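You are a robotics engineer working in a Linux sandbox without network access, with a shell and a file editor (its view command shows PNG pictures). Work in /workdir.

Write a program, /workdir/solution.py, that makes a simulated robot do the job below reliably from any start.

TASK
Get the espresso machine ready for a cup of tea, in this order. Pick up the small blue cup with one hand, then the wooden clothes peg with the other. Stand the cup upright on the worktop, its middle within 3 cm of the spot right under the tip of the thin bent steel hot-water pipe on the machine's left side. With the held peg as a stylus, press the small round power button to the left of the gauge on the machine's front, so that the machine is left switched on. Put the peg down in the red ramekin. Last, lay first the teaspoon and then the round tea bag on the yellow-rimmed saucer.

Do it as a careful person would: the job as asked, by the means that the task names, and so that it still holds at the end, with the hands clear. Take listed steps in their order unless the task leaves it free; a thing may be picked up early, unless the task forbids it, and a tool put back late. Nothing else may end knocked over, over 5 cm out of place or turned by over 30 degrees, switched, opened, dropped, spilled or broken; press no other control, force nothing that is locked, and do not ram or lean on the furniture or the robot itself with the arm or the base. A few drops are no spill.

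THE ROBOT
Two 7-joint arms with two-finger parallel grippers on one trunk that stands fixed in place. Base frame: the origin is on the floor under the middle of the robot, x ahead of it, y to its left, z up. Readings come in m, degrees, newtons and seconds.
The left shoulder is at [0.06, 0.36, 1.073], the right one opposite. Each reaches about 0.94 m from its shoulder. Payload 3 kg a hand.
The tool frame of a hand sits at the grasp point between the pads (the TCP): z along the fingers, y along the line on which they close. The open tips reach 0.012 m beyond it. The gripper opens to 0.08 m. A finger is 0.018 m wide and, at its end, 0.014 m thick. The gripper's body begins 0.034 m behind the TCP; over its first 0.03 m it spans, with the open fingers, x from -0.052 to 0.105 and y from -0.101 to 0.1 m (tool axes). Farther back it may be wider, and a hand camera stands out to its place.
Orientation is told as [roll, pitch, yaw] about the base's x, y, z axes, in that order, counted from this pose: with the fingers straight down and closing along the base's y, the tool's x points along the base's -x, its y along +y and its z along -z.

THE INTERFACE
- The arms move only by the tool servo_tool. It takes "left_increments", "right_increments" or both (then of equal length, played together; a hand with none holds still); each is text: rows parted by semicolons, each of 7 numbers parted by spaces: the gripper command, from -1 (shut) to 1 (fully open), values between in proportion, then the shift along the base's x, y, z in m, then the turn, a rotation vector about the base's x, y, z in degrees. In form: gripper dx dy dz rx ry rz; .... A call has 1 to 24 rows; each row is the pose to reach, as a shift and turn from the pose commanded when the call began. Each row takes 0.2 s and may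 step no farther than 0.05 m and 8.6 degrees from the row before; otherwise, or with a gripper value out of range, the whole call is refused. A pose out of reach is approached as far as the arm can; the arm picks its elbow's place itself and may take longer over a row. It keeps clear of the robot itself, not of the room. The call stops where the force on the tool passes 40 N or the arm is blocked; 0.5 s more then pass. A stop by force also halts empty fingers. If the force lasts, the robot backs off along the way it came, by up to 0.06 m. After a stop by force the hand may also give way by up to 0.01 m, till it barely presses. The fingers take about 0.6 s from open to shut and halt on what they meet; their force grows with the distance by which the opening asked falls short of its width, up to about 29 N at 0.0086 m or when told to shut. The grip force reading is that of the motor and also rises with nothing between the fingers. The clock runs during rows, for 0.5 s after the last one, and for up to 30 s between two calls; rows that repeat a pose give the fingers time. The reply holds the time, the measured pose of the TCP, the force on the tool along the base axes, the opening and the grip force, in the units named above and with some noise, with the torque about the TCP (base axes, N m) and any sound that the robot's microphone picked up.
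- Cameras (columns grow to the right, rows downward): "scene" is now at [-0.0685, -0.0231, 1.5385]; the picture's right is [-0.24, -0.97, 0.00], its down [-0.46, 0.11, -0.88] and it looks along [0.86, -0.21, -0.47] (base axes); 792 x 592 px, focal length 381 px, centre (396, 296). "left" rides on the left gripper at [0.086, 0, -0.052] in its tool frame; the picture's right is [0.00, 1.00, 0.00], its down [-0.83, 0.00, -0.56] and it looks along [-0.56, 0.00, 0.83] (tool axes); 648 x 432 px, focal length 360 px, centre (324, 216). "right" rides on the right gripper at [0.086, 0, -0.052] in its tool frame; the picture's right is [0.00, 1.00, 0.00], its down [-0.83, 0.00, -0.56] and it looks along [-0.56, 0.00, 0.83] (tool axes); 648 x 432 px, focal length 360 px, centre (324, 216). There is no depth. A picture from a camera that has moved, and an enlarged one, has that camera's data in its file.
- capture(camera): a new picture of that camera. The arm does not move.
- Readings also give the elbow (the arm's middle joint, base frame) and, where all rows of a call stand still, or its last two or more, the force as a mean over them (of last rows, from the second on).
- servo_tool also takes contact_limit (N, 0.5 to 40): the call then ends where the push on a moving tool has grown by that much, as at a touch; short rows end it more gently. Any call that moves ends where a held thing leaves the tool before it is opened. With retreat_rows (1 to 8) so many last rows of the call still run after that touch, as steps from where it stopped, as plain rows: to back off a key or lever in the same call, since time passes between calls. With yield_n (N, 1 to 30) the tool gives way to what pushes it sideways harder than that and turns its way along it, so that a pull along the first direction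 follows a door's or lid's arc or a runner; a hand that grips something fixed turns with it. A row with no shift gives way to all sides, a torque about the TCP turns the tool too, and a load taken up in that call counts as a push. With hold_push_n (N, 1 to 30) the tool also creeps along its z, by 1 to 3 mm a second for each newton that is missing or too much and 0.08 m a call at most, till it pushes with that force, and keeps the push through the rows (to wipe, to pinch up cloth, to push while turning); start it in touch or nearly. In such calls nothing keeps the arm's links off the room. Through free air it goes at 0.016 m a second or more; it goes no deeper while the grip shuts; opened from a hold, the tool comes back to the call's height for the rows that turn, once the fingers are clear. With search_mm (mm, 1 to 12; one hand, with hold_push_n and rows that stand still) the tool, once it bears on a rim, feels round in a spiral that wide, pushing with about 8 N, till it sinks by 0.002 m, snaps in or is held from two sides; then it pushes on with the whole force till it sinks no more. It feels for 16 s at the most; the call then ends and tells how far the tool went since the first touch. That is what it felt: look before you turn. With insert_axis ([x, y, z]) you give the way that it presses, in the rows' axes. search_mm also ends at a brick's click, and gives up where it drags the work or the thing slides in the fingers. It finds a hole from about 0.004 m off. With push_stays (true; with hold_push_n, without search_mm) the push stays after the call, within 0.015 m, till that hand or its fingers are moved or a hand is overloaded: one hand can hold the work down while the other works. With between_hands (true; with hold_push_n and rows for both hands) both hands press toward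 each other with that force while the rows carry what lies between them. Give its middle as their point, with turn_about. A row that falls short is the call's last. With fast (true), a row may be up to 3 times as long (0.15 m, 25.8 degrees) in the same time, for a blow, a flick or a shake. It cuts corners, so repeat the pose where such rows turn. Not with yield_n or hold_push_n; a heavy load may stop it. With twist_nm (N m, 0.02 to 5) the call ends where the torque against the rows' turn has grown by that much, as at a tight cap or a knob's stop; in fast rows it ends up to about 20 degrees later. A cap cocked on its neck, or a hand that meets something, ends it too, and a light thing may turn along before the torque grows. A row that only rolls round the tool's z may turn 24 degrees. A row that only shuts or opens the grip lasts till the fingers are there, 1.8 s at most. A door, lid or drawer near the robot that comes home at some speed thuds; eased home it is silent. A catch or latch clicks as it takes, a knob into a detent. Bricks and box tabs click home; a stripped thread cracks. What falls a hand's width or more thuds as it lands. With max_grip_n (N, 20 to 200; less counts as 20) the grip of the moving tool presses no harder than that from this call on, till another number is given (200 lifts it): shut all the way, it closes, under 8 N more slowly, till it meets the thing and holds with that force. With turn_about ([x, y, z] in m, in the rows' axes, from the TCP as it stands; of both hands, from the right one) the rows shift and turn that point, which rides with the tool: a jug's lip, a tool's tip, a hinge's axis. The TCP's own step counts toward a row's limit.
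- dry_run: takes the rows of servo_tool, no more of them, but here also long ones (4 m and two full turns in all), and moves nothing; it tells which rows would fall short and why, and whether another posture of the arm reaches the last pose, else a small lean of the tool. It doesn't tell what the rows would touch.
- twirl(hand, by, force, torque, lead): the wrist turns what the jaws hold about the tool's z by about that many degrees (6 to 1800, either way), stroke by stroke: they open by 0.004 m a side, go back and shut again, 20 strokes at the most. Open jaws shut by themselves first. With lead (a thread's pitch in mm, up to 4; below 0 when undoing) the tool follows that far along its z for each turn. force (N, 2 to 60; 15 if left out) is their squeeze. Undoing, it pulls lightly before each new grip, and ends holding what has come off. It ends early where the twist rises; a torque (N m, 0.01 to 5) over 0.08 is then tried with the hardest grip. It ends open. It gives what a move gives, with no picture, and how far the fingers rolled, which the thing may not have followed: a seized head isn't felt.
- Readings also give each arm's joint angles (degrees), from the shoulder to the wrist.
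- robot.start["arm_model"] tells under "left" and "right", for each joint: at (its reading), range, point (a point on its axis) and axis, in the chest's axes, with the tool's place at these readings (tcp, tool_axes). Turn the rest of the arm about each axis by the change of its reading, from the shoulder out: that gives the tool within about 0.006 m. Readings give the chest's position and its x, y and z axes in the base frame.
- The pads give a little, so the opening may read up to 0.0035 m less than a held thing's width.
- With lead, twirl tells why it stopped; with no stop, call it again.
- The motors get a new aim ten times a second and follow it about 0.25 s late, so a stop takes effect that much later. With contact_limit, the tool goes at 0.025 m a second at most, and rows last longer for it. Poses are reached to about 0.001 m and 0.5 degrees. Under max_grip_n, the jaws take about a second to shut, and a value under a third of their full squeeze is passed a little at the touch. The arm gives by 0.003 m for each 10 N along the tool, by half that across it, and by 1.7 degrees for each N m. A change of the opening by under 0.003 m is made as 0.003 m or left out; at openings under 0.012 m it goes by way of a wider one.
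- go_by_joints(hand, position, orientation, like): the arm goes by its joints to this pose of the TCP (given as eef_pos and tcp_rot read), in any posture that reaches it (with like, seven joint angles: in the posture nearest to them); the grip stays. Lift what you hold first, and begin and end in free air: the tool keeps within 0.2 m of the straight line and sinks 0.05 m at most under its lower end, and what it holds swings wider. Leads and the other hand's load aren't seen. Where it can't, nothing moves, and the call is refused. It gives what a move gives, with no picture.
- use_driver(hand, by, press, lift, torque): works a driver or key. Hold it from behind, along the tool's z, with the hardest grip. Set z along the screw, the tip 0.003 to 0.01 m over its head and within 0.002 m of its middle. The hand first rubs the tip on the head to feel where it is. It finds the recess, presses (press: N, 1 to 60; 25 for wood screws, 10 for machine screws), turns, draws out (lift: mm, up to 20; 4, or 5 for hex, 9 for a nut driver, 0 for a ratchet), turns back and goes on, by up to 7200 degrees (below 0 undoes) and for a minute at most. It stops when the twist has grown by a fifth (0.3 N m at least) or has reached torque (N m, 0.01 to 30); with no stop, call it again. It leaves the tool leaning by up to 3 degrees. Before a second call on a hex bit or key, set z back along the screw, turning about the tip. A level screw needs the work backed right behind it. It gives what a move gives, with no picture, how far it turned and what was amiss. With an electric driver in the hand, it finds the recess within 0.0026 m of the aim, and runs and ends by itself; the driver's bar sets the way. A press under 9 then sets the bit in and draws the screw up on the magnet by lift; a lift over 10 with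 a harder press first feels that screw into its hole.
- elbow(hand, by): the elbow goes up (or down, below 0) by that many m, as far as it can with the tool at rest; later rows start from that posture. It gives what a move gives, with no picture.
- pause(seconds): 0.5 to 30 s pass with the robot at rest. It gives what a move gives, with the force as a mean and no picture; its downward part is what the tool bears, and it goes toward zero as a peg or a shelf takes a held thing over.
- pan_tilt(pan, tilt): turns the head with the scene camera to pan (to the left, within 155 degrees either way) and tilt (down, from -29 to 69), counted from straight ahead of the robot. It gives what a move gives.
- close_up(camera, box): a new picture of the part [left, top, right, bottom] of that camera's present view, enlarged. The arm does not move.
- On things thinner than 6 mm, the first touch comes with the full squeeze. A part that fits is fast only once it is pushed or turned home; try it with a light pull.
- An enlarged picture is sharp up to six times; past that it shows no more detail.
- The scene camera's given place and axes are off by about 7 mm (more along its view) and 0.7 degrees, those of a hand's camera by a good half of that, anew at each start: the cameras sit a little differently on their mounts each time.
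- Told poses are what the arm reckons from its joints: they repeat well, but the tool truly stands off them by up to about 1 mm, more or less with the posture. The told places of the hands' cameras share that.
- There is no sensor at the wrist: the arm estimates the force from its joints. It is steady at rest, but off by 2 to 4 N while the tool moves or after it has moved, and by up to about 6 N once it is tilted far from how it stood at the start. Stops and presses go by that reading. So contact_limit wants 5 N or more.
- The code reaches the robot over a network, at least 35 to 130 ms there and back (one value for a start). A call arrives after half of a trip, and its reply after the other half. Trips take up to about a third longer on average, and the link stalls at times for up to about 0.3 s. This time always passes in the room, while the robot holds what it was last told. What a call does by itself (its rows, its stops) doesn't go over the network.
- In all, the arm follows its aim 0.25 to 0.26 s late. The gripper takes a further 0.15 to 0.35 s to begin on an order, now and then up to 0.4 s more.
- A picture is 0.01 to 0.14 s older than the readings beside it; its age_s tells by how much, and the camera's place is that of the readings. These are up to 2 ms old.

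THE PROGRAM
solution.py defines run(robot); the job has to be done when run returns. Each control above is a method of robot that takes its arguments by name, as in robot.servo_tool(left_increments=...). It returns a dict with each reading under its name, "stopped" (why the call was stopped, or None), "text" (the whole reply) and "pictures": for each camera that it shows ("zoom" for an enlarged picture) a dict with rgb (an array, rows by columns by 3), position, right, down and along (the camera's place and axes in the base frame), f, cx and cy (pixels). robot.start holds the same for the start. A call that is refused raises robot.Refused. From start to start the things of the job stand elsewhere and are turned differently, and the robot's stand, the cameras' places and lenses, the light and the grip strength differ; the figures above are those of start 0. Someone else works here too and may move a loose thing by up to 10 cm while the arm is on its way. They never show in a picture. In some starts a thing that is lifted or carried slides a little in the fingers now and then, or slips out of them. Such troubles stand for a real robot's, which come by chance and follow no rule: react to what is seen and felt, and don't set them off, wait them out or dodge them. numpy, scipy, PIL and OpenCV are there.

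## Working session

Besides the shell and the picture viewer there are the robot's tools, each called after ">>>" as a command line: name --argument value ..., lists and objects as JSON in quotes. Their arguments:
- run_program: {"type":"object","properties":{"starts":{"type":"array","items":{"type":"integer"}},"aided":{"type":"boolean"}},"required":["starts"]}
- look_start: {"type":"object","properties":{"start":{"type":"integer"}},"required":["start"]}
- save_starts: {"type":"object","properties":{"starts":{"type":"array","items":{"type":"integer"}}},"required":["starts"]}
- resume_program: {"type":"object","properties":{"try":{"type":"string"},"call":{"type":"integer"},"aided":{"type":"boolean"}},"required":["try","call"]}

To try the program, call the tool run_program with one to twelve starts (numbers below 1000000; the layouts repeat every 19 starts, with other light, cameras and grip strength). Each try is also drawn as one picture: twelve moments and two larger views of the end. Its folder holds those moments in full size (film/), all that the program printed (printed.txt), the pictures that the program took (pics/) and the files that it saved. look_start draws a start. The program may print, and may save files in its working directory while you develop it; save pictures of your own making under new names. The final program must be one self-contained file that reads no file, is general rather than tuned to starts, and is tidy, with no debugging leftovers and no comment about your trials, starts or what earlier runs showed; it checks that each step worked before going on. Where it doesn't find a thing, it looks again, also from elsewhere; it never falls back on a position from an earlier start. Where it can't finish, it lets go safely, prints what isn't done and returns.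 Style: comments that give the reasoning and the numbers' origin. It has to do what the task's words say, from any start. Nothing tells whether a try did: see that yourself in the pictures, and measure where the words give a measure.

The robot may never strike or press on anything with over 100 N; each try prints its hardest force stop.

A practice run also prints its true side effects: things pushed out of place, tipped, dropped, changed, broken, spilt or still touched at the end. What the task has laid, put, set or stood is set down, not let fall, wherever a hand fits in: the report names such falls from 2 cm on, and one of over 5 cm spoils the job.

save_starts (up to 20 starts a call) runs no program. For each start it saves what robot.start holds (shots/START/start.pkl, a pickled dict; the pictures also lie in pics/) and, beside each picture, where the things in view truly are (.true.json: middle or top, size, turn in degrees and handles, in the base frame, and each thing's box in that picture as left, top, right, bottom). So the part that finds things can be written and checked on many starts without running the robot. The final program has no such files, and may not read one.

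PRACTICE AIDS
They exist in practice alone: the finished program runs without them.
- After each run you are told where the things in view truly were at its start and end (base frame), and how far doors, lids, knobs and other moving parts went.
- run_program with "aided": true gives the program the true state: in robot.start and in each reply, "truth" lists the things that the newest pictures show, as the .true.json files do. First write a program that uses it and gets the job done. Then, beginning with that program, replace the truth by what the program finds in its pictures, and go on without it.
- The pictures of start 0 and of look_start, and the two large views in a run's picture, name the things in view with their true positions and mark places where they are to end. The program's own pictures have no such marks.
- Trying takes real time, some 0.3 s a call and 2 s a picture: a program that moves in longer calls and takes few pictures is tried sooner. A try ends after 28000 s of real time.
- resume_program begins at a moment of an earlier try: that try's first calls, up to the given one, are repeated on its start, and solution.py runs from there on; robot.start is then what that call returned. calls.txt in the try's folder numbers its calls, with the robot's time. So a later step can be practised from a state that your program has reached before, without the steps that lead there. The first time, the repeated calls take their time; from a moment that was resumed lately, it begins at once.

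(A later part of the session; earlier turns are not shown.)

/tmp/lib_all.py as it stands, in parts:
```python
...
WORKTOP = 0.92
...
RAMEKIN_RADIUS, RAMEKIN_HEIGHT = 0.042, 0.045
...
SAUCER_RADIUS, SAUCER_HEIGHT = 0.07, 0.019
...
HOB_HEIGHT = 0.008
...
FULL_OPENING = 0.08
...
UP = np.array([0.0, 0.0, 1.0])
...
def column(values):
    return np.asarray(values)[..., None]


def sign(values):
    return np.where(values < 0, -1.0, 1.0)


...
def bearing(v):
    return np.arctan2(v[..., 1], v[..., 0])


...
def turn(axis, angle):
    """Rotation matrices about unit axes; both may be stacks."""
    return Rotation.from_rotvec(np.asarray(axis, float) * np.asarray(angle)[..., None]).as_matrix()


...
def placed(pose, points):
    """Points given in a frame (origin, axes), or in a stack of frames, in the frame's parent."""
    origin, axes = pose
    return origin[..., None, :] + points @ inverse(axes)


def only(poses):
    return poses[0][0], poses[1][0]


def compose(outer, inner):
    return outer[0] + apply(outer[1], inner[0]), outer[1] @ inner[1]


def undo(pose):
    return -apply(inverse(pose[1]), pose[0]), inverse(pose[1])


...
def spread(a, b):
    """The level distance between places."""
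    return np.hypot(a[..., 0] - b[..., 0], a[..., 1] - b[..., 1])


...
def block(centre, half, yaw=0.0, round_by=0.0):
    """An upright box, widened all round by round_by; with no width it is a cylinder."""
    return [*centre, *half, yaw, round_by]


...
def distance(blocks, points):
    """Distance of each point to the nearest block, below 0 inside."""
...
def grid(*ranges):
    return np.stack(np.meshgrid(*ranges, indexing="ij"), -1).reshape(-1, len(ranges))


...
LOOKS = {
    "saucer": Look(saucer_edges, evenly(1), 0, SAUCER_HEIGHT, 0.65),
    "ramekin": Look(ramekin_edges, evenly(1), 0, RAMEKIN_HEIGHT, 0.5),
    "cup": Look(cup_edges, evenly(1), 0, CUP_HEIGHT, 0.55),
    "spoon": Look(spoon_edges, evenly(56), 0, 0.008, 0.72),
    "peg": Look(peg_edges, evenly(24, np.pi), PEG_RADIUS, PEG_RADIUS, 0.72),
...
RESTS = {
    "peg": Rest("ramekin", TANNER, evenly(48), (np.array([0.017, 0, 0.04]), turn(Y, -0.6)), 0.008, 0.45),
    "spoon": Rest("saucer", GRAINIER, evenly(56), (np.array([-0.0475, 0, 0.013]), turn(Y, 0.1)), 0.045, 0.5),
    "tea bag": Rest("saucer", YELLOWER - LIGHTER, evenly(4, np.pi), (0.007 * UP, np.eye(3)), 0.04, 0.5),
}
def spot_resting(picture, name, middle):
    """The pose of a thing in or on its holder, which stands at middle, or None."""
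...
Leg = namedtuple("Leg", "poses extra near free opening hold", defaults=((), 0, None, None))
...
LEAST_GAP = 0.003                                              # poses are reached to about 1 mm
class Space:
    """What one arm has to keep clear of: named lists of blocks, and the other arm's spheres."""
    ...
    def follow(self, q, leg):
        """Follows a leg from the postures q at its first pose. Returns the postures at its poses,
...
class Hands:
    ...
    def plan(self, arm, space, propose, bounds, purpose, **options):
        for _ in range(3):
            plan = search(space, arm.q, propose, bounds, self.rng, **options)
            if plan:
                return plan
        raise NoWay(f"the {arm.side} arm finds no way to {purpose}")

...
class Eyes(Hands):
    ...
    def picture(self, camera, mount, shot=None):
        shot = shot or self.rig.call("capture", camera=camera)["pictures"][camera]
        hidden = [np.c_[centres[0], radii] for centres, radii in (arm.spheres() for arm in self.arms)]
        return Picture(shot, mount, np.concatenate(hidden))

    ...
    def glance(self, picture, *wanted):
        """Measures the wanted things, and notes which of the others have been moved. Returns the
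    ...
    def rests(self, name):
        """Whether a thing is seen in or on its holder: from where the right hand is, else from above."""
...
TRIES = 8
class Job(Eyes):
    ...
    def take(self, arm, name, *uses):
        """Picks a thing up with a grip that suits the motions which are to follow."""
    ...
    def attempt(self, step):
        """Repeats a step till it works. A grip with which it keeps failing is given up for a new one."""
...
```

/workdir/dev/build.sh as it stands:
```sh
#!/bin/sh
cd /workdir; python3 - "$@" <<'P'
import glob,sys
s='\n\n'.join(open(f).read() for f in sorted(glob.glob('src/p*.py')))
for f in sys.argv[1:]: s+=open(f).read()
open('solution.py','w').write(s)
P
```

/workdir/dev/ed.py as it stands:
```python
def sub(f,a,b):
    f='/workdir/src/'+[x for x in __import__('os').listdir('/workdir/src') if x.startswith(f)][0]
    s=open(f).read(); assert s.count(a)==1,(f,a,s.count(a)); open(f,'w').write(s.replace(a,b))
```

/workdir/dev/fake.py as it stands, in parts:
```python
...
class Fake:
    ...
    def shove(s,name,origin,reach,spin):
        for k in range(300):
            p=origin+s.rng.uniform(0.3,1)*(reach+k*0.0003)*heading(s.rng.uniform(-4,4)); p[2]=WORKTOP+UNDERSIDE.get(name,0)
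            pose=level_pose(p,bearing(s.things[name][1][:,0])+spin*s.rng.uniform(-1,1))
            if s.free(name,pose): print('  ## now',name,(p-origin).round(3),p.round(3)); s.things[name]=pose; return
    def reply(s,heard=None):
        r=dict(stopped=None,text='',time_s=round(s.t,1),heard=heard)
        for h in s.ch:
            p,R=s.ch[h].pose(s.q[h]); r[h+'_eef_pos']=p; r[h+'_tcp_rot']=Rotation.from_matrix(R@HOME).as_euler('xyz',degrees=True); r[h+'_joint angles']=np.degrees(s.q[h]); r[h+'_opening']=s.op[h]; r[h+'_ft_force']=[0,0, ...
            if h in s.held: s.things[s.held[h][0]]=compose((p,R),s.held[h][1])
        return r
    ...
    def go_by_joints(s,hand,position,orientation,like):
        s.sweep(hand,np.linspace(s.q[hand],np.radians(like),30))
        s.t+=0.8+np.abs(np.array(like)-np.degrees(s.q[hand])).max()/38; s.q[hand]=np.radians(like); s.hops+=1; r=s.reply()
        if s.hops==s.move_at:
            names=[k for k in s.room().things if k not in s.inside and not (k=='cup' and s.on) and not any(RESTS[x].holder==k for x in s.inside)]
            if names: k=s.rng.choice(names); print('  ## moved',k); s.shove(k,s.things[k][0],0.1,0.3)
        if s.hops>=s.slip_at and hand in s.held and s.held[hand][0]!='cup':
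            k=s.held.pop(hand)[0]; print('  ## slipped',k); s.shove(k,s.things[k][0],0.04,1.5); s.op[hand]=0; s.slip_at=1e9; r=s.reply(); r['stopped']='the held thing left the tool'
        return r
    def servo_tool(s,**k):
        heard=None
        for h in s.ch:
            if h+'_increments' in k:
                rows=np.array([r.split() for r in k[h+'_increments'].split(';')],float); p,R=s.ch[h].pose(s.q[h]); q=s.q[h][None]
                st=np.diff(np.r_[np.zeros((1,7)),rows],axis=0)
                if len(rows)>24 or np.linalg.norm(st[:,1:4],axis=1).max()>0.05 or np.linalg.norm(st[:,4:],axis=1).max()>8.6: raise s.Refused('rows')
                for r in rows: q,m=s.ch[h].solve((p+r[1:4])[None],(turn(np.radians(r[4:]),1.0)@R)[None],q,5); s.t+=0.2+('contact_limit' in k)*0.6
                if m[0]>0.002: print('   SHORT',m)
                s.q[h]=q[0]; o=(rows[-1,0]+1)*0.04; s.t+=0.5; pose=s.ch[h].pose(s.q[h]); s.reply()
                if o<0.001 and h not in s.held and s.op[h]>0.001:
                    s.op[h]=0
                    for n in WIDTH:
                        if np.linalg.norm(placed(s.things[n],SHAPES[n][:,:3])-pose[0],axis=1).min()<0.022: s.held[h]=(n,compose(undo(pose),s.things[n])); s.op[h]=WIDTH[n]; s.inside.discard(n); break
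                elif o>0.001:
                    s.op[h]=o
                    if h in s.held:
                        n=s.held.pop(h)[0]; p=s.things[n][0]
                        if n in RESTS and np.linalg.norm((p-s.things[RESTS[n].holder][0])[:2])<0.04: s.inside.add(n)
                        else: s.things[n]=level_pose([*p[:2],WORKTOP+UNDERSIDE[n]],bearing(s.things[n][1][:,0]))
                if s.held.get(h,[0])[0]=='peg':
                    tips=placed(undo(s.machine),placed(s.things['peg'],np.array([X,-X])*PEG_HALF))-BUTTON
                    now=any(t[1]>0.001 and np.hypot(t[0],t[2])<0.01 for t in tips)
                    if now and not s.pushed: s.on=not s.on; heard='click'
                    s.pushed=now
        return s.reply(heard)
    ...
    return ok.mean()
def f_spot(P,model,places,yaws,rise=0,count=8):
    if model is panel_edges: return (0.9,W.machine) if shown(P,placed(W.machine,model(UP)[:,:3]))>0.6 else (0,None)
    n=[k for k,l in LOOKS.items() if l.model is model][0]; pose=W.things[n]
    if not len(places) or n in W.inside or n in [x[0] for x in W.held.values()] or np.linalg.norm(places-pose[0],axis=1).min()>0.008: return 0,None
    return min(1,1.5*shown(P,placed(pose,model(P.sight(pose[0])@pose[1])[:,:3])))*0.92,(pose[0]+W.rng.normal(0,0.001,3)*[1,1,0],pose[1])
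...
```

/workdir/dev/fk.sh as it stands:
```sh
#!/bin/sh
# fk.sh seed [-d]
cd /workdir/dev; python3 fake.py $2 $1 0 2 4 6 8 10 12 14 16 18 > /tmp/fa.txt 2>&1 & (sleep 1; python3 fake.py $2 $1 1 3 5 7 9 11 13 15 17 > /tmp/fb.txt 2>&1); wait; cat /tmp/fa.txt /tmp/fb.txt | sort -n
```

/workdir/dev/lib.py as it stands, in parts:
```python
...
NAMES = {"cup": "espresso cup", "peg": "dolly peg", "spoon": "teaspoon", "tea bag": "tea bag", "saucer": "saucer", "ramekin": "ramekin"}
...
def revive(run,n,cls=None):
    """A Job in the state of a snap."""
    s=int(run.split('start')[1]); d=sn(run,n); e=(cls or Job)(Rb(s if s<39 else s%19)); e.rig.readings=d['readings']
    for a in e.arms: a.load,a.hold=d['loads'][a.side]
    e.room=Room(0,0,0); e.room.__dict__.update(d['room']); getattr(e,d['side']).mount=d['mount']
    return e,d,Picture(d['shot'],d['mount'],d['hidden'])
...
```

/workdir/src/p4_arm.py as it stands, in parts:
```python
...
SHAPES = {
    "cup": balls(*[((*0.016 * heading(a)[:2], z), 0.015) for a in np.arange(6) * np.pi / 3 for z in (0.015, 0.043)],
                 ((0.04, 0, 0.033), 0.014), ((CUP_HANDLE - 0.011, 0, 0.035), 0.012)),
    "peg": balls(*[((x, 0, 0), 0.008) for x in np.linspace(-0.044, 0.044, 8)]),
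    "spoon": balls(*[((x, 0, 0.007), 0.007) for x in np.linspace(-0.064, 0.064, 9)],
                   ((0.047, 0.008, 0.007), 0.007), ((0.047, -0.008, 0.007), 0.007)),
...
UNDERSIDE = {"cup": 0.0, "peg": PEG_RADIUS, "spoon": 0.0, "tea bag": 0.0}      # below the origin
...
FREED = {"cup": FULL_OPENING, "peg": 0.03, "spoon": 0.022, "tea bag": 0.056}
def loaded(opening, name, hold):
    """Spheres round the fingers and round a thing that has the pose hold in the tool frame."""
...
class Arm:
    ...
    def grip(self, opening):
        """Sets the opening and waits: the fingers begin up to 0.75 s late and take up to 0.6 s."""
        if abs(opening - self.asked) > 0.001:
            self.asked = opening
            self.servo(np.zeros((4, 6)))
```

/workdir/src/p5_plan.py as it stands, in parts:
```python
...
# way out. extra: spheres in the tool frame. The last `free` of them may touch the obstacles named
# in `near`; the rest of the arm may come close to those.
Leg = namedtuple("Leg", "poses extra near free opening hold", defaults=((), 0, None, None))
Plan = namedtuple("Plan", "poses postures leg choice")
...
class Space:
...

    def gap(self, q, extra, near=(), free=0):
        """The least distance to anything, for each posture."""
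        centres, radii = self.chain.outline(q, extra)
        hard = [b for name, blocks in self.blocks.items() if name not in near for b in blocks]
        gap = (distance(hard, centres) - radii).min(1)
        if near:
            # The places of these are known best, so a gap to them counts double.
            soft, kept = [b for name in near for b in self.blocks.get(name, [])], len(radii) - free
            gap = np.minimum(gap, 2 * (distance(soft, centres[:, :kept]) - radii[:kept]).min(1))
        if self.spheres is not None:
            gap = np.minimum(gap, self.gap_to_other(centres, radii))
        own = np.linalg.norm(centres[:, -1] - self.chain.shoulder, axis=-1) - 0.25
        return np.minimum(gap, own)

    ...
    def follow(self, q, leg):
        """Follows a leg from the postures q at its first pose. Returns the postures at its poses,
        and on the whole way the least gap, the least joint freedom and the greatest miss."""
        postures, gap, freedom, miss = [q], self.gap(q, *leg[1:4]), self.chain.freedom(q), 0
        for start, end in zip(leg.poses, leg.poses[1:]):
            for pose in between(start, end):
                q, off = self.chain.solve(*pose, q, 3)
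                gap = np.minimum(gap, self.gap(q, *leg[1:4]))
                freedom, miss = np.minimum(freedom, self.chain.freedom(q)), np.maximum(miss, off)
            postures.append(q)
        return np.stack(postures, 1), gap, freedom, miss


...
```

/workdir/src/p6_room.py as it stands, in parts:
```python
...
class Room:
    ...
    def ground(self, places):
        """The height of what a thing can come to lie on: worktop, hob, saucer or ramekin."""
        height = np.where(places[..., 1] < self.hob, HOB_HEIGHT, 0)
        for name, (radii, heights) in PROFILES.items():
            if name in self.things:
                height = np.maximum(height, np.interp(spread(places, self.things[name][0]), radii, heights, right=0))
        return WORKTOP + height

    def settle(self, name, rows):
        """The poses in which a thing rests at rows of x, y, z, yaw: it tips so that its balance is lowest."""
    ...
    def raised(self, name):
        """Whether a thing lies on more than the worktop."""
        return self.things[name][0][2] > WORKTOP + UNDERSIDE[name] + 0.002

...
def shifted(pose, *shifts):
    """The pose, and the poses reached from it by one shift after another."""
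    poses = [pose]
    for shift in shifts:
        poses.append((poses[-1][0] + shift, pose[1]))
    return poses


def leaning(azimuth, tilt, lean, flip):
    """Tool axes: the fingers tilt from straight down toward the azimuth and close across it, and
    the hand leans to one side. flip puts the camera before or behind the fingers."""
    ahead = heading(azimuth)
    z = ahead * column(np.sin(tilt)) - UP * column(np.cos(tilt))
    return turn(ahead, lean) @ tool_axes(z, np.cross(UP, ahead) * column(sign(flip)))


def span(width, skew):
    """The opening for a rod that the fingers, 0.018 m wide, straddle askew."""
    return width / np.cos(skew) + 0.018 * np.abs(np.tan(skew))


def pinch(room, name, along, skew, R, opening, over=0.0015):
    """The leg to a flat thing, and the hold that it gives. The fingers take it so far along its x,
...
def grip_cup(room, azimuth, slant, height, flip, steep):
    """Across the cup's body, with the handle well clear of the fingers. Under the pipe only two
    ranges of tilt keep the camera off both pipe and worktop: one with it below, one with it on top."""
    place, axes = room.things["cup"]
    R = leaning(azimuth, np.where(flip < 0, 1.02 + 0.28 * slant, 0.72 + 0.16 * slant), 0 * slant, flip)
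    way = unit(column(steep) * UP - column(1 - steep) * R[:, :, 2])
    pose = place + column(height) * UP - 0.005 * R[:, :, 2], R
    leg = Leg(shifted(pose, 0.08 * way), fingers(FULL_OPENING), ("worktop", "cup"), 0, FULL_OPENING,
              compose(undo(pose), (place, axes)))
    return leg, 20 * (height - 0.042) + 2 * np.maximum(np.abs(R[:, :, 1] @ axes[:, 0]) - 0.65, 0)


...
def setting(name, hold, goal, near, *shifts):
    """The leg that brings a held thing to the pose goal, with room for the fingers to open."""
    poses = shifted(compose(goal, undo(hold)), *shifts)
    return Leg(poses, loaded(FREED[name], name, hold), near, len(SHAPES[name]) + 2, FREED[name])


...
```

```bash
cd /workdir/dev; python3 - <<'E'
from ed import sub
sub('p6','< BAND] = np.nan','< 0.006] = np.nan')
sub('p6','''        self.stowed = set()       # the things that were put in or on their holders
''','''        self.stowed = set()       # the things that were put in or on their holders
        self.handled = set()      # the flat things that were picked up, and so may lie on others
''')
sub('p6','''                block([self.front + 1.05, self.hob - 1, WORKTOP], [1, 1, 0.008]),  # hob
                block([self.front + 1.1, self.hob - 1.015, WORKTOP], [1, 1, 0.053]),   # its grates
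''','''                block([self.front + 1.1, self.hob - 1.015, WORKTOP], [1, 1, 0.053]),   # the hob's grates
''')
sub('p6','''            "fittings": [
''','''            "hob": [block([self.front + 1.05, self.hob - 1, WORKTOP], [1, 1, HOB_HEIGHT])],
            "fittings": [
''')
sub('p6','''    def raised(self, name):
        """Whether a thing lies on more than the worktop."""
        return self.things[name][0][2] > WORKTOP + UNDERSIDE[name] + 0.002

    def way_out(self, name):
        """The shift that draws a thing out from under the saucer's rim, where it reaches under that."""
        if "saucer" not in self.things or name == "cup" or self.raised(name):
            return np.zeros(3)
''','''    def supports(self, name):
        """What a thing lies on besides the worktop."""
        if name not in self.handled or self.things[name][0][2] < WORKTOP + UNDERSIDE[name] + 0.002:
            return []
        blocks, centres = self.blocks(), placed(self.things[name], SHAPES[name][:, :3])
        centres[:, 2] = WORKTOP
        return [other for other in HEIGHTS if distance(blocks.get(other, []), centres).min() < 0.005]

    def lift(self, name):
        """How far a thing is raised before it is carried off."""
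        return 0.02 + max([HEIGHTS[other] - 0.006 for other in self.supports(name)], default=0)

    def way_out(self, name):
        """The shift that draws a thing out from under the saucer's rim, where it reaches under that."""
        if "saucer" not in self.things or name == "cup" or self.supports(name):
            return np.zeros(3)
''')
sub('p0','''HOB_HEIGHT = 0.008
''','''HOB_HEIGHT = 0.008
HEIGHTS = {"hob": HOB_HEIGHT, "saucer": SAUCER_HEIGHT, "ramekin": RAMEKIN_HEIGHT}
''')
sub('p6','''    """The leg to a flat thing, and the hold that it gives. The fingers take it so far along its x,
    their lowest corner a little over what it lies on. Where they close askew, it turns to fit them."""
    place, axes = room.things[name]
    point = place + column(along) * axes[:, 0]
    p = point - 0.007 * R[:, :, 2]
    drop = np.abs(R[:, 2]) @ [0.009, 0.014, 0.012] + np.abs(R[:, 2, 1]) * opening / 2
    p[:, 2] = place[2] - UNDERSIDE[name] + over + drop
    turned = turn(UP, skew) @ axes
    hold = compose(undo((p, R)), (point - column(along) * turned[:, :, 0], turned))
    poses = shifted((p, R), 0.025 * UP, -0.055 * R[:, :, 2])
    drawn = hold[0] + room.way_out(name) @ R, hold[1]
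    return Leg(poses, loaded(opening, name, drawn), ("worktop", name), len(SHAPES[name]) + 2, opening, hold)
''','''    """The leg to a flat thing, with the hold that it gives, and its cost. The fingers take it so far
    along its x, their lowest corner a little over its underside, or over a holder that is in their
    way, which costs depth of grip. Where they close askew, the thing turns to fit them."""
    (place, axes), supports = room.things[name], room.supports(name)
    point = place + column(along) * axes[:, 0]
    p = point - 0.007 * R[:, :, 2]
    drop = np.abs(R[:, 2]) @ [0.009, 0.014, 0.012] + np.abs(R[:, 2, 1]) * opening / 2
    p[:, 2] = point[:, 2] - UNDERSIDE[name] + over + drop
    swept = grid([-0.012, 0, 0.012], np.linspace(-1, 1, 13), [0.012])
    tips = placed((p, R), swept * np.stack(np.broadcast_arrays(1, column(opening / 2 + 0.017), 1), -1))
    lost = np.maximum(room.ground(tips) + 0.001 - tips[..., 2], 0).max(1) * bool(supports)
    p[:, 2] += lost
    turned = turn(UP, skew) @ axes
    hold = compose(undo((p, R)), (point - column(along) * turned[:, :, 0], turned))
    poses = shifted((p, R), (room.lift(name) + 0.005) * UP, -0.055 * R[:, :, 2])
    extra = loaded(opening, name, (hold[0] + room.way_out(name) @ R, hold[1]))
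    return Leg(poses, extra, ("worktop", name, *supports), len(SHAPES[name]) + 2, opening, hold), 600 * lost
''')
sub('p6','''    leg = pinch(room, "peg", -offset * sign(end), skew, leaning(azimuth, tilt, lean, flip), span(0.028, skew))
    return leg, 0.2 * (end < 0)''','''    leg, cost = pinch(room, "peg", -offset * sign(end), skew, leaning(azimuth, tilt, lean, flip), span(0.028, skew))
    return leg, cost + 0.2 * (end < 0)''')
sub('p6','''    cost = tilt ** 2 + 3 * np.abs(lean) + 30 * lean ** 2 + 2 * np.abs(skew) + 100 * over + 60 * np.maximum(-along, 0)
    over = over * np.interp(along, [-0.045, -0.01], [0.3, 1])
    return pinch(room, "spoon", along, skew, R, span(0.02, skew), over), cost
''','''    leg, cost = pinch(room, "spoon", along, skew, R, span(0.02, skew), over * np.interp(along, [-0.045, -0.01], [0.3, 1]))
    return leg, cost + tilt ** 2 + 3 * np.abs(lean) + 30 * lean ** 2 + 2 * np.abs(skew) + 100 * over - 60 * np.minimum(along, 0)
''')
sub('p6','''    leg = pinch(room, "tea bag", none, none, leaning(azimuth, tilt, none, none), opening)
    return leg, 2 * tilt''','''    leg, cost = pinch(room, "tea bag", none, none, leaning(azimuth, tilt, none, none), opening)
    return leg, cost + 2 * tilt''')

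# eyes
sub('p8','''        """The pose of a thing on the worktop, within reach of where it was last seen, or None.
        Places are left out where the sight is flatter than given or something else is in it."""
        room, look, last = self.room, LOOKS[name], self.room.last_seen.get(name)
''','''        """The pose of a thing within reach of where it was last seen, or None. Places are left out
        where the sight is flatter than given or something else is in it."""
        room, look, last = self.room, LOOKS[name], self.room.last_seen.get(name)
        ignored, uneven = {name, "worktop", *(() if name in RESTS else RESTS)}, {}
        if name in room.handled:
            holder = room.things.get(RESTS[name].holder)
            pose = holder and spot_resting(picture, name, holder[0])
            if pose:
                return only(room.settle(name, np.r_[pose[0], bearing(pose[1][:, 0])][None]))
            ignored.update(HEIGHTS)
            uneven = dict(settle=partial(room.settle, name), retint=partial(room.retint, name))
''')
sub('p8','''            places = places[np.linalg.norm((places - last)[:, :2], axis=1) < reach]
''','''            places = places[spread(places, last) < reach]
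''')
sub('p8','''        others = [b for other, blocks in room.blocks().items() for b in blocks
                  if other not in (name, "worktop") and (other not in RESTS or name in RESTS)]
''','''        others = [b for other, blocks in room.blocks().items() for b in blocks if other not in ignored]
''')
sub('p8','places[clear], look.yaws)','places[clear], look.yaws, **uneven)')
sub('p0','from collections import namedtuple\n','from collections import namedtuple\nfrom functools import partial\n')
sub('p8','''            if name in (self.left.load, self.right.load) or name in room.stowed:
''','''            if name in (self.left.load, self.right.load) or (name in room.handled and name not in wanted):
''')
sub('p8','''                pose = pose[0], turn(UP, np.pi) @ pose[1]       # both ends look alike
''','''                pose = pose[0], pose[1] @ turn(UP, np.pi)       # both ends look alike
''')
sub('p8','''        room, holder = self.room, RESTS[name].holder
        room.stowed.add(name)
''','''        room, holder = self.room, RESTS[name].holder
''')
sub('p8','''        room.stowed.remove(name)
        room.things.pop(name, None)
''','''        room.things.pop(name, None)
''')
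sub('p9','''        arm.load, arm.hold, way_out = name, leg.hold, room.way_out(name)
        del room.things[name]
''','''        arm.load, arm.hold, way_out, lift = name, leg.hold, room.way_out(name), room.lift(name)
        del room.things[name]
        room.stowed.discard(name)
        room.handled |= {name} & RESTS.keys()
''')
sub('p9','shifted(arm.pose, 0.02 * UP)[1:]','shifted(arm.pose, lift * UP)[1:]')
sub('p9','''        """Takes a thing to its holder, unless it is seen there already."""
        if arm.load != name and name not in self.room.things.keys() - self.room.stowed and self.rests(name):
            return
''','''        """Takes a thing to its holder, unless it was put there and is still seen there. One that
        fell there is picked up and set down properly, unless that keeps failing."""
        if arm.load != name and (name in self.room.stowed or self.setbacks == TRIES - 1) and self.rests(name):
            self.room.stowed.add(name)
            return
''')
sub('p9','''        # Things may have been moved meanwhile. Gone through again, a step only looks, unless it is undone.
        steps += [placings[1], placings[0], standing]
        while steps and self.attempt(steps[0][1]):
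            print("DONE", steps[0][0], self.rig.readings["time_s"])
            steps.pop(0)
        undone = list(dict.fromkeys(words for words, _ in steps))
''','''        done = {}
        # Things may have been moved meanwhile. Gone through again, a step only looks, unless it is undone.
        for words, step in (*steps, placings[1], placings[0], standing):
            done[words] = self.attempt(step)
            if not done[words]:
                break
            print("DONE", words, self.rig.readings["time_s"])
        undone = [words for words, _ in steps if not done.get(words)]
''')
E
cat > t33.py <<'E'
# re-pick plans from the saved snaps
from lib import *
class Stop(Exception): pass
class J(Job):
    def reach(self,arm,plan):
        leg=plan.leg; sp=Space(arm.chain,self.room.blocks())
        gap=sp.follow(plan.postures[:1],leg._replace(poses=[(p[None],R[None]) for p,R in plan.poses]))[1]
        print('   choice',plan.choice.round(3),'tcp z %.4f'%(plan.poses[0][0][2]-WORKTOP),'hold',leg.hold[0].round(4),'near',leg.near,'gap',gap.round(4)); raise Stop
for run,n,name in [('011_start50',14,'spoon'),('011_start50',12,'peg'),('011_start39',19,'spoon'),('011_start39',19,'tea bag'),('011_start45',15,'peg'),('011_start46',17,'tea bag'),('011_start47',14,'spoon')]:
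    e,d,P=revive(run,n,J); r=e.room; r.handled={'peg','spoon','tea bag'}; r.things.pop(name,None); r.stowed.discard(name)
    for a in e.arms: a.load=None; a.grip=lambda o:None
    t=time.time(); print(run,n,name,e.glance(P,name),'%.1fs'%(time.time()-t),r.things[name][0],d['truth'][NAMES[name]]['centre'],'rise',np.degrees(np.arcsin(r.things[name][1][2,0])).round())
    try: e.take(e.left if name=='peg' else e.right,name,{'peg':stow_peg,'spoon':lay_spoon,'tea bag':lay_bag}[name])
    except Stop: pass
    except Setback as s: print('   ',s)
E
python3 t33.py
```

```text
   resting spoon 0.32 0.052
011_start50 14 spoon {'saucer', 'spoon'} 19.3s [ 0.6993 -0.3117  0.9275] [0.698, -0.309, 0.937] rise -9.0
   choice [-0.008  0.07  -0.112 -0.03   0.486  0.005  0.353  0.183] tcp z 0.0293 hold [-0.0071  0.0017  0.0223] near ('worktop', 'spoon', 'saucer') gap [0.0168]
   resting peg 0.64 0.006
011_start50 12 peg {'ramekin', 'peg'} 0.2s [ 0.6642 -0.055   0.9627] [0.661, -0.054, 0.96] rise 34.0
    the left arm finds no way to take the peg
   resting spoon 0.54 0.031
011_start39 19 spoon {'saucer', 'spoon'} 0.3s [ 0.6093 -0.2327  0.9311] [0.609, -0.231, 0.94] rise -6.0
    the right arm finds no way to take the spoon
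   resting tea bag 0.77 0.029
011_start39 19 tea bag {'saucer', 'tea bag'} 0.1s [ 0.5773 -0.2569  0.926 ] [0.577, -0.256, 0.933] rise 0.0
    the right arm finds no way to take the tea bag
   resting peg 0.73 0.008
011_start45 15 peg {'ramekin', 'peg'} 0.1s [0.522 0.095 0.961] [0.518, 0.096, 0.957] rise 34.0
    the left arm finds no way to take the peg
   resting tea bag 0.78 0.03
011_start46 17 tea bag {'saucer', 'tea bag'} 0.1s [ 0.5423 -0.179   0.926 ] [0.545, -0.177, 0.933] rise 0.0
   choice [ 1.276 -0.212  0.013  0.333 -1.498  0.029] tcp z 0.0246 hold [-0.0025  0.      0.0185] near ('worktop', 'tea bag', 'saucer') gap [0.0099]
   resting spoon 0.63 0.033
011_start47 14 spoon {'saucer', 'spoon'} 0.2s [ 0.6612 -0.1787  0.9308] [0.664, -0.176, 0.94] rise -3.0
   choice [ 0.004 -0.394  0.215  0.129  0.709  0.006 -0.6   -0.441] tcp z 0.0357 hold [-0.0036 -0.004   0.0252] near ('worktop', 'spoon', 'saucer') gap [0.0304]
```

```bash
cd /workdir/dev; python3 - <<'E'
from ed import sub
sub('p5','''# in `near`; the rest of the arm may come close to those.
Leg = namedtuple("Leg", "poses extra near free opening hold", defaults=((), 0, None, None))''','''# in `near`; the rest of the arm may come close to those. The one named `gone` is in the hand by then.
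Leg = namedtuple("Leg", "poses extra near free gone opening hold", defaults=((), 0, None, None, None))''')
sub('p5','def gap(self, q, extra, near=(), free=0):','def gap(self, q, extra, near=(), free=0, gone=None):')
sub('p5','if name not in near for b in blocks]','if name not in (*near, gone) for b in blocks]')
s=open('/workdir/src/p5_plan.py').read().replace('*leg[1:4]','*leg[1:5]'); open('/workdir/src/p5_plan.py','w').write(s)
sub('p6','len(SHAPES[name]) + 2, opening, hold), 600 * lost','len(SHAPES[name]) + 2, None, opening, hold), 600 * lost')
sub('p6','("worktop", "cup"), 0, FULL_OPENING,\n              compose(undo(pose), (place, axes)))','("worktop", "cup"),\n              opening=FULL_OPENING, hold=compose(undo(pose), (place, axes)))')
sub('p6','near, len(SHAPES[name]) + 2, FREED[name])','near, len(SHAPES[name]) + 2, name, FREED[name])')
E
python3 t33.py | grep -v resting
```

```text
011_start50 14 spoon {'spoon', 'saucer'} 18.5s [ 0.6993 -0.3117  0.9275] [0.698, -0.309, 0.937] rise -9.0
   choice [ 0.     0.101 -0.152 -0.13   0.618  0.005  1.     0.785] tcp z 0.0292 hold [0.0016 0.0022 0.0216] near ('worktop', 'spoon', 'saucer') gap [0.0201]
011_start50 12 peg {'peg', 'ramekin'} 0.2s [ 0.6642 -0.055   0.9627] [0.661, -0.054, 0.96] rise 34.0
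   choice [-0.348  0.031 -0.144  0.001 -0.002 -0.383 -3.142  0.6   -0.115] tcp z 0.0684 hold [0.028  0.     0.0219] near ('worktop', 'peg', 'ramekin') gap [0.0305]
011_start39 19 spoon {'spoon', 'saucer'} 0.3s [ 0.6093 -0.2327  0.9311] [0.609, -0.231, 0.94] rise -6.0
   choice [-0.024 -0.161 -0.001 -0.041  1.     0.002 -0.684  0.816] tcp z 0.0279 hold [-0.0256  0.      0.0129] near ('worktop', 'spoon', 'saucer') gap [0.0088]
011_start39 19 tea bag {'tea bag', 'saucer'} 0.1s [ 0.5773 -0.2569  0.926 ] [0.577, -0.256, 0.933] rise 0.0
    the right arm finds no way to take the tea bag
011_start45 15 peg {'peg', 'ramekin'} 0.1s [0.522 0.095 0.961] [0.518, 0.096, 0.957] rise 34.0
   choice [-0.555  0.032 -0.042 -0.001 -0.    -1.     2.029  0.605  0.179] tcp z 0.0664 hold [ 0.0272 -0.      0.0243] near ('worktop', 'peg', 'ramekin') gap [0.0305]
011_start46 17 tea bag {'tea bag', 'saucer'} 0.1s [ 0.5423 -0.179   0.926 ] [0.545, -0.177, 0.933] rise 0.0
   choice [ 1.276 -0.215  0.012  0.412 -2.101  0.03 ] tcp z 0.0245 hold [-0.0025  0.      0.0184] near ('worktop', 'tea bag', 'saucer') gap [0.0098]
011_start47 14 spoon {'spoon', 'saucer'} 0.2s [ 0.6612 -0.1787  0.9308] [0.664, -0.176, 0.94] rise -3.0
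   choice [ 0.007 -0.137  0.005 -0.016  0.677  0.002  2.623 -0.426] tcp z 0.0252 hold [ 0.0055 -0.      0.0153] near ('worktop', 'spoon', 'saucer') gap [0.0211]
```

```bash
cd /workdir/dev; python3 - <<'E'
from ed import sub
sub('p6','''    shape = SHAPES[name]
    centres = shape[:, :3] @ pose[1].T @ turn(UP, yaw)
    low, high = (centres - shape[:, 3:]).min(0), (centres + shape[:, 3:]).max(0)
    return [block(place + turn(UP, yaw) @ (low + high) / 2, (high - low) / 2, yaw)]
''','''    blocks = []
    for shape in np.split(SHAPES[name], [7] if name == "spoon" else []):      # handle and bowl
        centres = shape[:, :3] @ pose[1].T @ turn(UP, yaw)
        low, high = (centres - shape[:, 3:]).min(0), (centres + shape[:, 3:]).max(0)
        blocks.append(block(place + turn(UP, yaw) @ (low + high) / 2, (high - low) / 2, yaw))
    return blocks
''')
sub('p6','''    extra = loaded(opening, name, (hold[0] + room.way_out(name) @ R, hold[1]))
    return Leg(poses, extra, ("worktop", name, *supports), len(SHAPES[name]) + 2, None, opening, hold), 600 * lost
''','''    near, shape, way_out = ("worktop", name, *supports), SHAPES[name], room.way_out(name)
    extra = loaded(opening, name, (hold[0] + way_out @ R, hold[1]))
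    # A thing that already lies close to another can't be asked to keep more distance than it has.
    gap = (distance(room.all_but(near), placed((place + way_out, axes), shape[:, :3])) - shape[:, 3]).min()
    extra[:, -len(shape):, 3] -= max(0, 2 * LEAST_GAP - gap)
    return Leg(poses, extra, near, len(shape) + 2, None, opening, hold), 600 * lost
''')
sub('p6','''    def risk(self, places):''','''    def all_but(self, names):
        return [b for name, blocks in self.blocks().items() if name not in names for b in blocks]

    def risk(self, places):''')
sub('p8','''        others = [b for other, blocks in room.blocks().items() for b in blocks if other not in ignored]
        clear = (distance(others, rays).min(1) > 0) & (sights[:, 2] > flattest) & (sights @ picture.axes[:, 2] < -0.5)
''','''        clear = distance(room.all_but(ignored), rays).min(1) > 0
        clear &= (sights[:, 2] > flattest) & (sights @ picture.axes[:, 2] < -0.5)
''')
E
python3 t33.py | grep -v resting
python3 - <<'E'
s=open('/workdir/dev/fake.py').read()
s=s.replace("def f_spot(P,model,places,yaws,rise=0,count=8):","def f_spot(P,model,places,yaws,rise=0,settle=None,retint=None):")
# slips may land on the holders too
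s=s.replace("""k=s.held.pop(hand)[0]; print('  ## slipped',k); s.shove(k,s.things[k][0],0.04,1.5);""","""k=s.held.pop(hand)[0]; print('  ## slipped',k); s.drop(k);""")
s=s.replace("    def reply(s,heard=None):","""    def drop(s,k):
        p,A=s.things[k]; r=s.room(); r.things.pop(k); row=np.r_[p+s.rng.normal(0,0.008,3),bearing(A[:,0])+s.rng.normal(0,0.2)]
        pose=only(r.settle(k,row[None])); c=placed(pose,SHAPES[k][:,:3])
        if distance(r.all_but(('worktop','hob','saucer','ramekin')),c).min()<0.005 or c[:,0].min()<r.front+0.005: return s.shove(k,p,0.04,1.5)
        s.things[k]=pose; print('  ## sits',(pose[0]-[0,0,WORKTOP]).round(3).tolist(),'rise',round(np.degrees(np.arcsin(pose[1][2,0]))))
    def reply(s,heard=None):""")
s=s.replace("np.linalg.norm(places-pose[0],axis=1).min()>0.008","spread(places,pose[0]).min()>0.008")
s=s.replace("s.inside.add(n)\n","s.inside.add(n); s.things[n]=only(s.room().settle(n,np.r_[p,bearing(s.things[n][1][:,0])][None]))\n")
open('/workdir/dev/fake.py','w').write(s)
E
sh fk.sh 3 -d
```

```text
011_start50 14 spoon {'spoon', 'saucer'} 19.1s [ 0.6993 -0.3117  0.9275] [0.698, -0.309, 0.937] rise -9.0
   choice [-0.004  0.067 -0.132 -0.024  0.942  0.005  0.839  0.429] tcp z 0.0291 hold [-0.0026  0.0019  0.0218] near ('worktop', 'spoon', 'saucer') gap [0.017]
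011_start50 12 peg {'ramekin', 'peg'} 0.2s [ 0.6642 -0.055   0.9627] [0.661, -0.054, 0.96] rise 34.0
   choice [-0.348  0.031 -0.144  0.001 -0.002 -0.383 -3.142  0.6   -0.115] tcp z 0.0684 hold [0.028  0.     0.0219] near ('worktop', 'peg', 'ramekin') gap [0.0305]
011_start39 19 spoon {'spoon', 'saucer'} 0.3s [ 0.6093 -0.2327  0.9311] [0.609, -0.231, 0.94] rise -6.0
   choice [-0.021 -0.141  0.014 -0.002  0.835  0.002  3.034 -1.   ] tcp z 0.0278 hold [-0.0221 -0.0001  0.0138] near ('worktop', 'spoon', 'saucer') gap [0.0073]
011_start39 19 tea bag {'saucer', 'tea bag'} 0.1s [ 0.5773 -0.2569  0.926 ] [0.577, -0.256, 0.933] rise 0.0
   choice [ 1.119 -0.206  0.008  1.542 -2.085  0.03 ] tcp z 0.0232 hold [-0.0021  0.      0.0171] near ('worktop', 'tea bag', 'saucer') gap [0.0097]
011_start45 15 peg {'ramekin', 'peg'} 0.1s [0.522 0.095 0.961] [0.518, 0.096, 0.957] rise 34.0
   choice [-0.555  0.032 -0.042 -0.001 -0.    -1.     2.029  0.605  0.179] tcp z 0.0664 hold [ 0.0272 -0.      0.0243] near ('worktop', 'peg', 'ramekin') gap [0.0305]
011_start46 17 tea bag {'saucer', 'tea bag'} 0.1s [ 0.5423 -0.179   0.926 ] [0.545, -0.177, 0.933] rise 0.0
   choice [ 1.273 -0.208  0.008  0.585 -1.936  0.026] tcp z 0.0238 hold [-0.0023  0.      0.0177] near ('worktop', 'tea bag', 'saucer') gap [0.0161]
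011_start47 14 spoon {'spoon', 'saucer'} 0.2s [ 0.6612 -0.1787  0.9308] [0.664, -0.176, 0.94] rise -3.0
   choice [ 0.008 -0.206  0.003  0.002  0.256  0.002  2.604 -0.703] tcp z 0.0257 hold [ 0.006  -0.      0.0165] near ('worktop', 'spoon', 'saucer') gap [0.0295]
 0 3 ok t 166 cpu 18    ## moved spoon
 1 3 ok t 203 cpu 24 (-0.0087, 'saucer', 'right', 54)   ## moved saucer |   ## slipped spoon |   ## sits [0.687, -0.212, 0.006] rise -6 | spoon slipped out of fingers. | saucer is not where it was.
 2 3 ok t 204 cpu 30    ## moved saucer | saucer is not where it was. |   ## slipped tea bag |   ## sits [0.694, -0.116, 0.006] rise -3 | tea bag slipped out of fingers.
 3 3 ok t 195 cpu 25    ## slipped peg |   ## sits [0.729, -0.099, 0.006] rise 0 | peg slipped out of fingers. |   ## moved tea bag
 4 3 ok t 216 cpu 25    ## moved saucer |   ## slipped spoon |   ## sits [0.782, -0.275, 0.0] rise 0 | spoon slipped out of fingers.
 5 3 ok t 158 cpu 19    ## moved saucer
 6 3 ok t 186 cpu 22    ## slipped peg |   ## sits [0.679, 0.044, 0.006] rise 0 | peg slipped out of fingers.
 7 3 ok t 168 cpu 19  
 8 3 ok t 173 cpu 21    ## moved tea bag
 9 3 ok t 212 cpu 27    ## slipped peg |   ## sits [0.798, -0.021, 0.006] rise 0 | peg slipped out of fingers. |   ## moved ramekin
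 10 3 ok t 177 cpu 24    ## moved spoon |   ## slipped tea bag |   ## sits [0.628, -0.253, 0.006] rise 0 | tea bag slipped out of fingers.
 11 3 ok t 179 cpu 23    ## slipped peg |   ## sits [0.731, 0.147, 0.006] rise 0 | peg slipped out of fingers. |   ## moved spoon
 12 3 ok t 160 cpu 19 (-0.01, 'fittings', 'left', 0)   ## moved ramekin
 13 3 ok t 198 cpu 23    ## moved tea bag |   ## slipped tea bag |   ## sits [0.621, -0.119, 0.015] rise -34 | tea bag slipped out of fingers.
 14 3 ok t 180 cpu 20    ## moved saucer
 15 3 ok t 158 cpu 18  
 16 3 ok t 175 cpu 19    ## moved spoon
 17 3 ok t 175 cpu 18    ## moved spoon
 18 3 ok t 172 cpu 24    ## moved ramekin
```

```bash
cd /workdir; rm -rf /tmp/src_v2; cp -r src /tmp/src_v2; sh dev/build.sh dev/stub.py; python3 -c "import ast;ast.parse(open('solution.py').read())"
```

```text
(no output)
```

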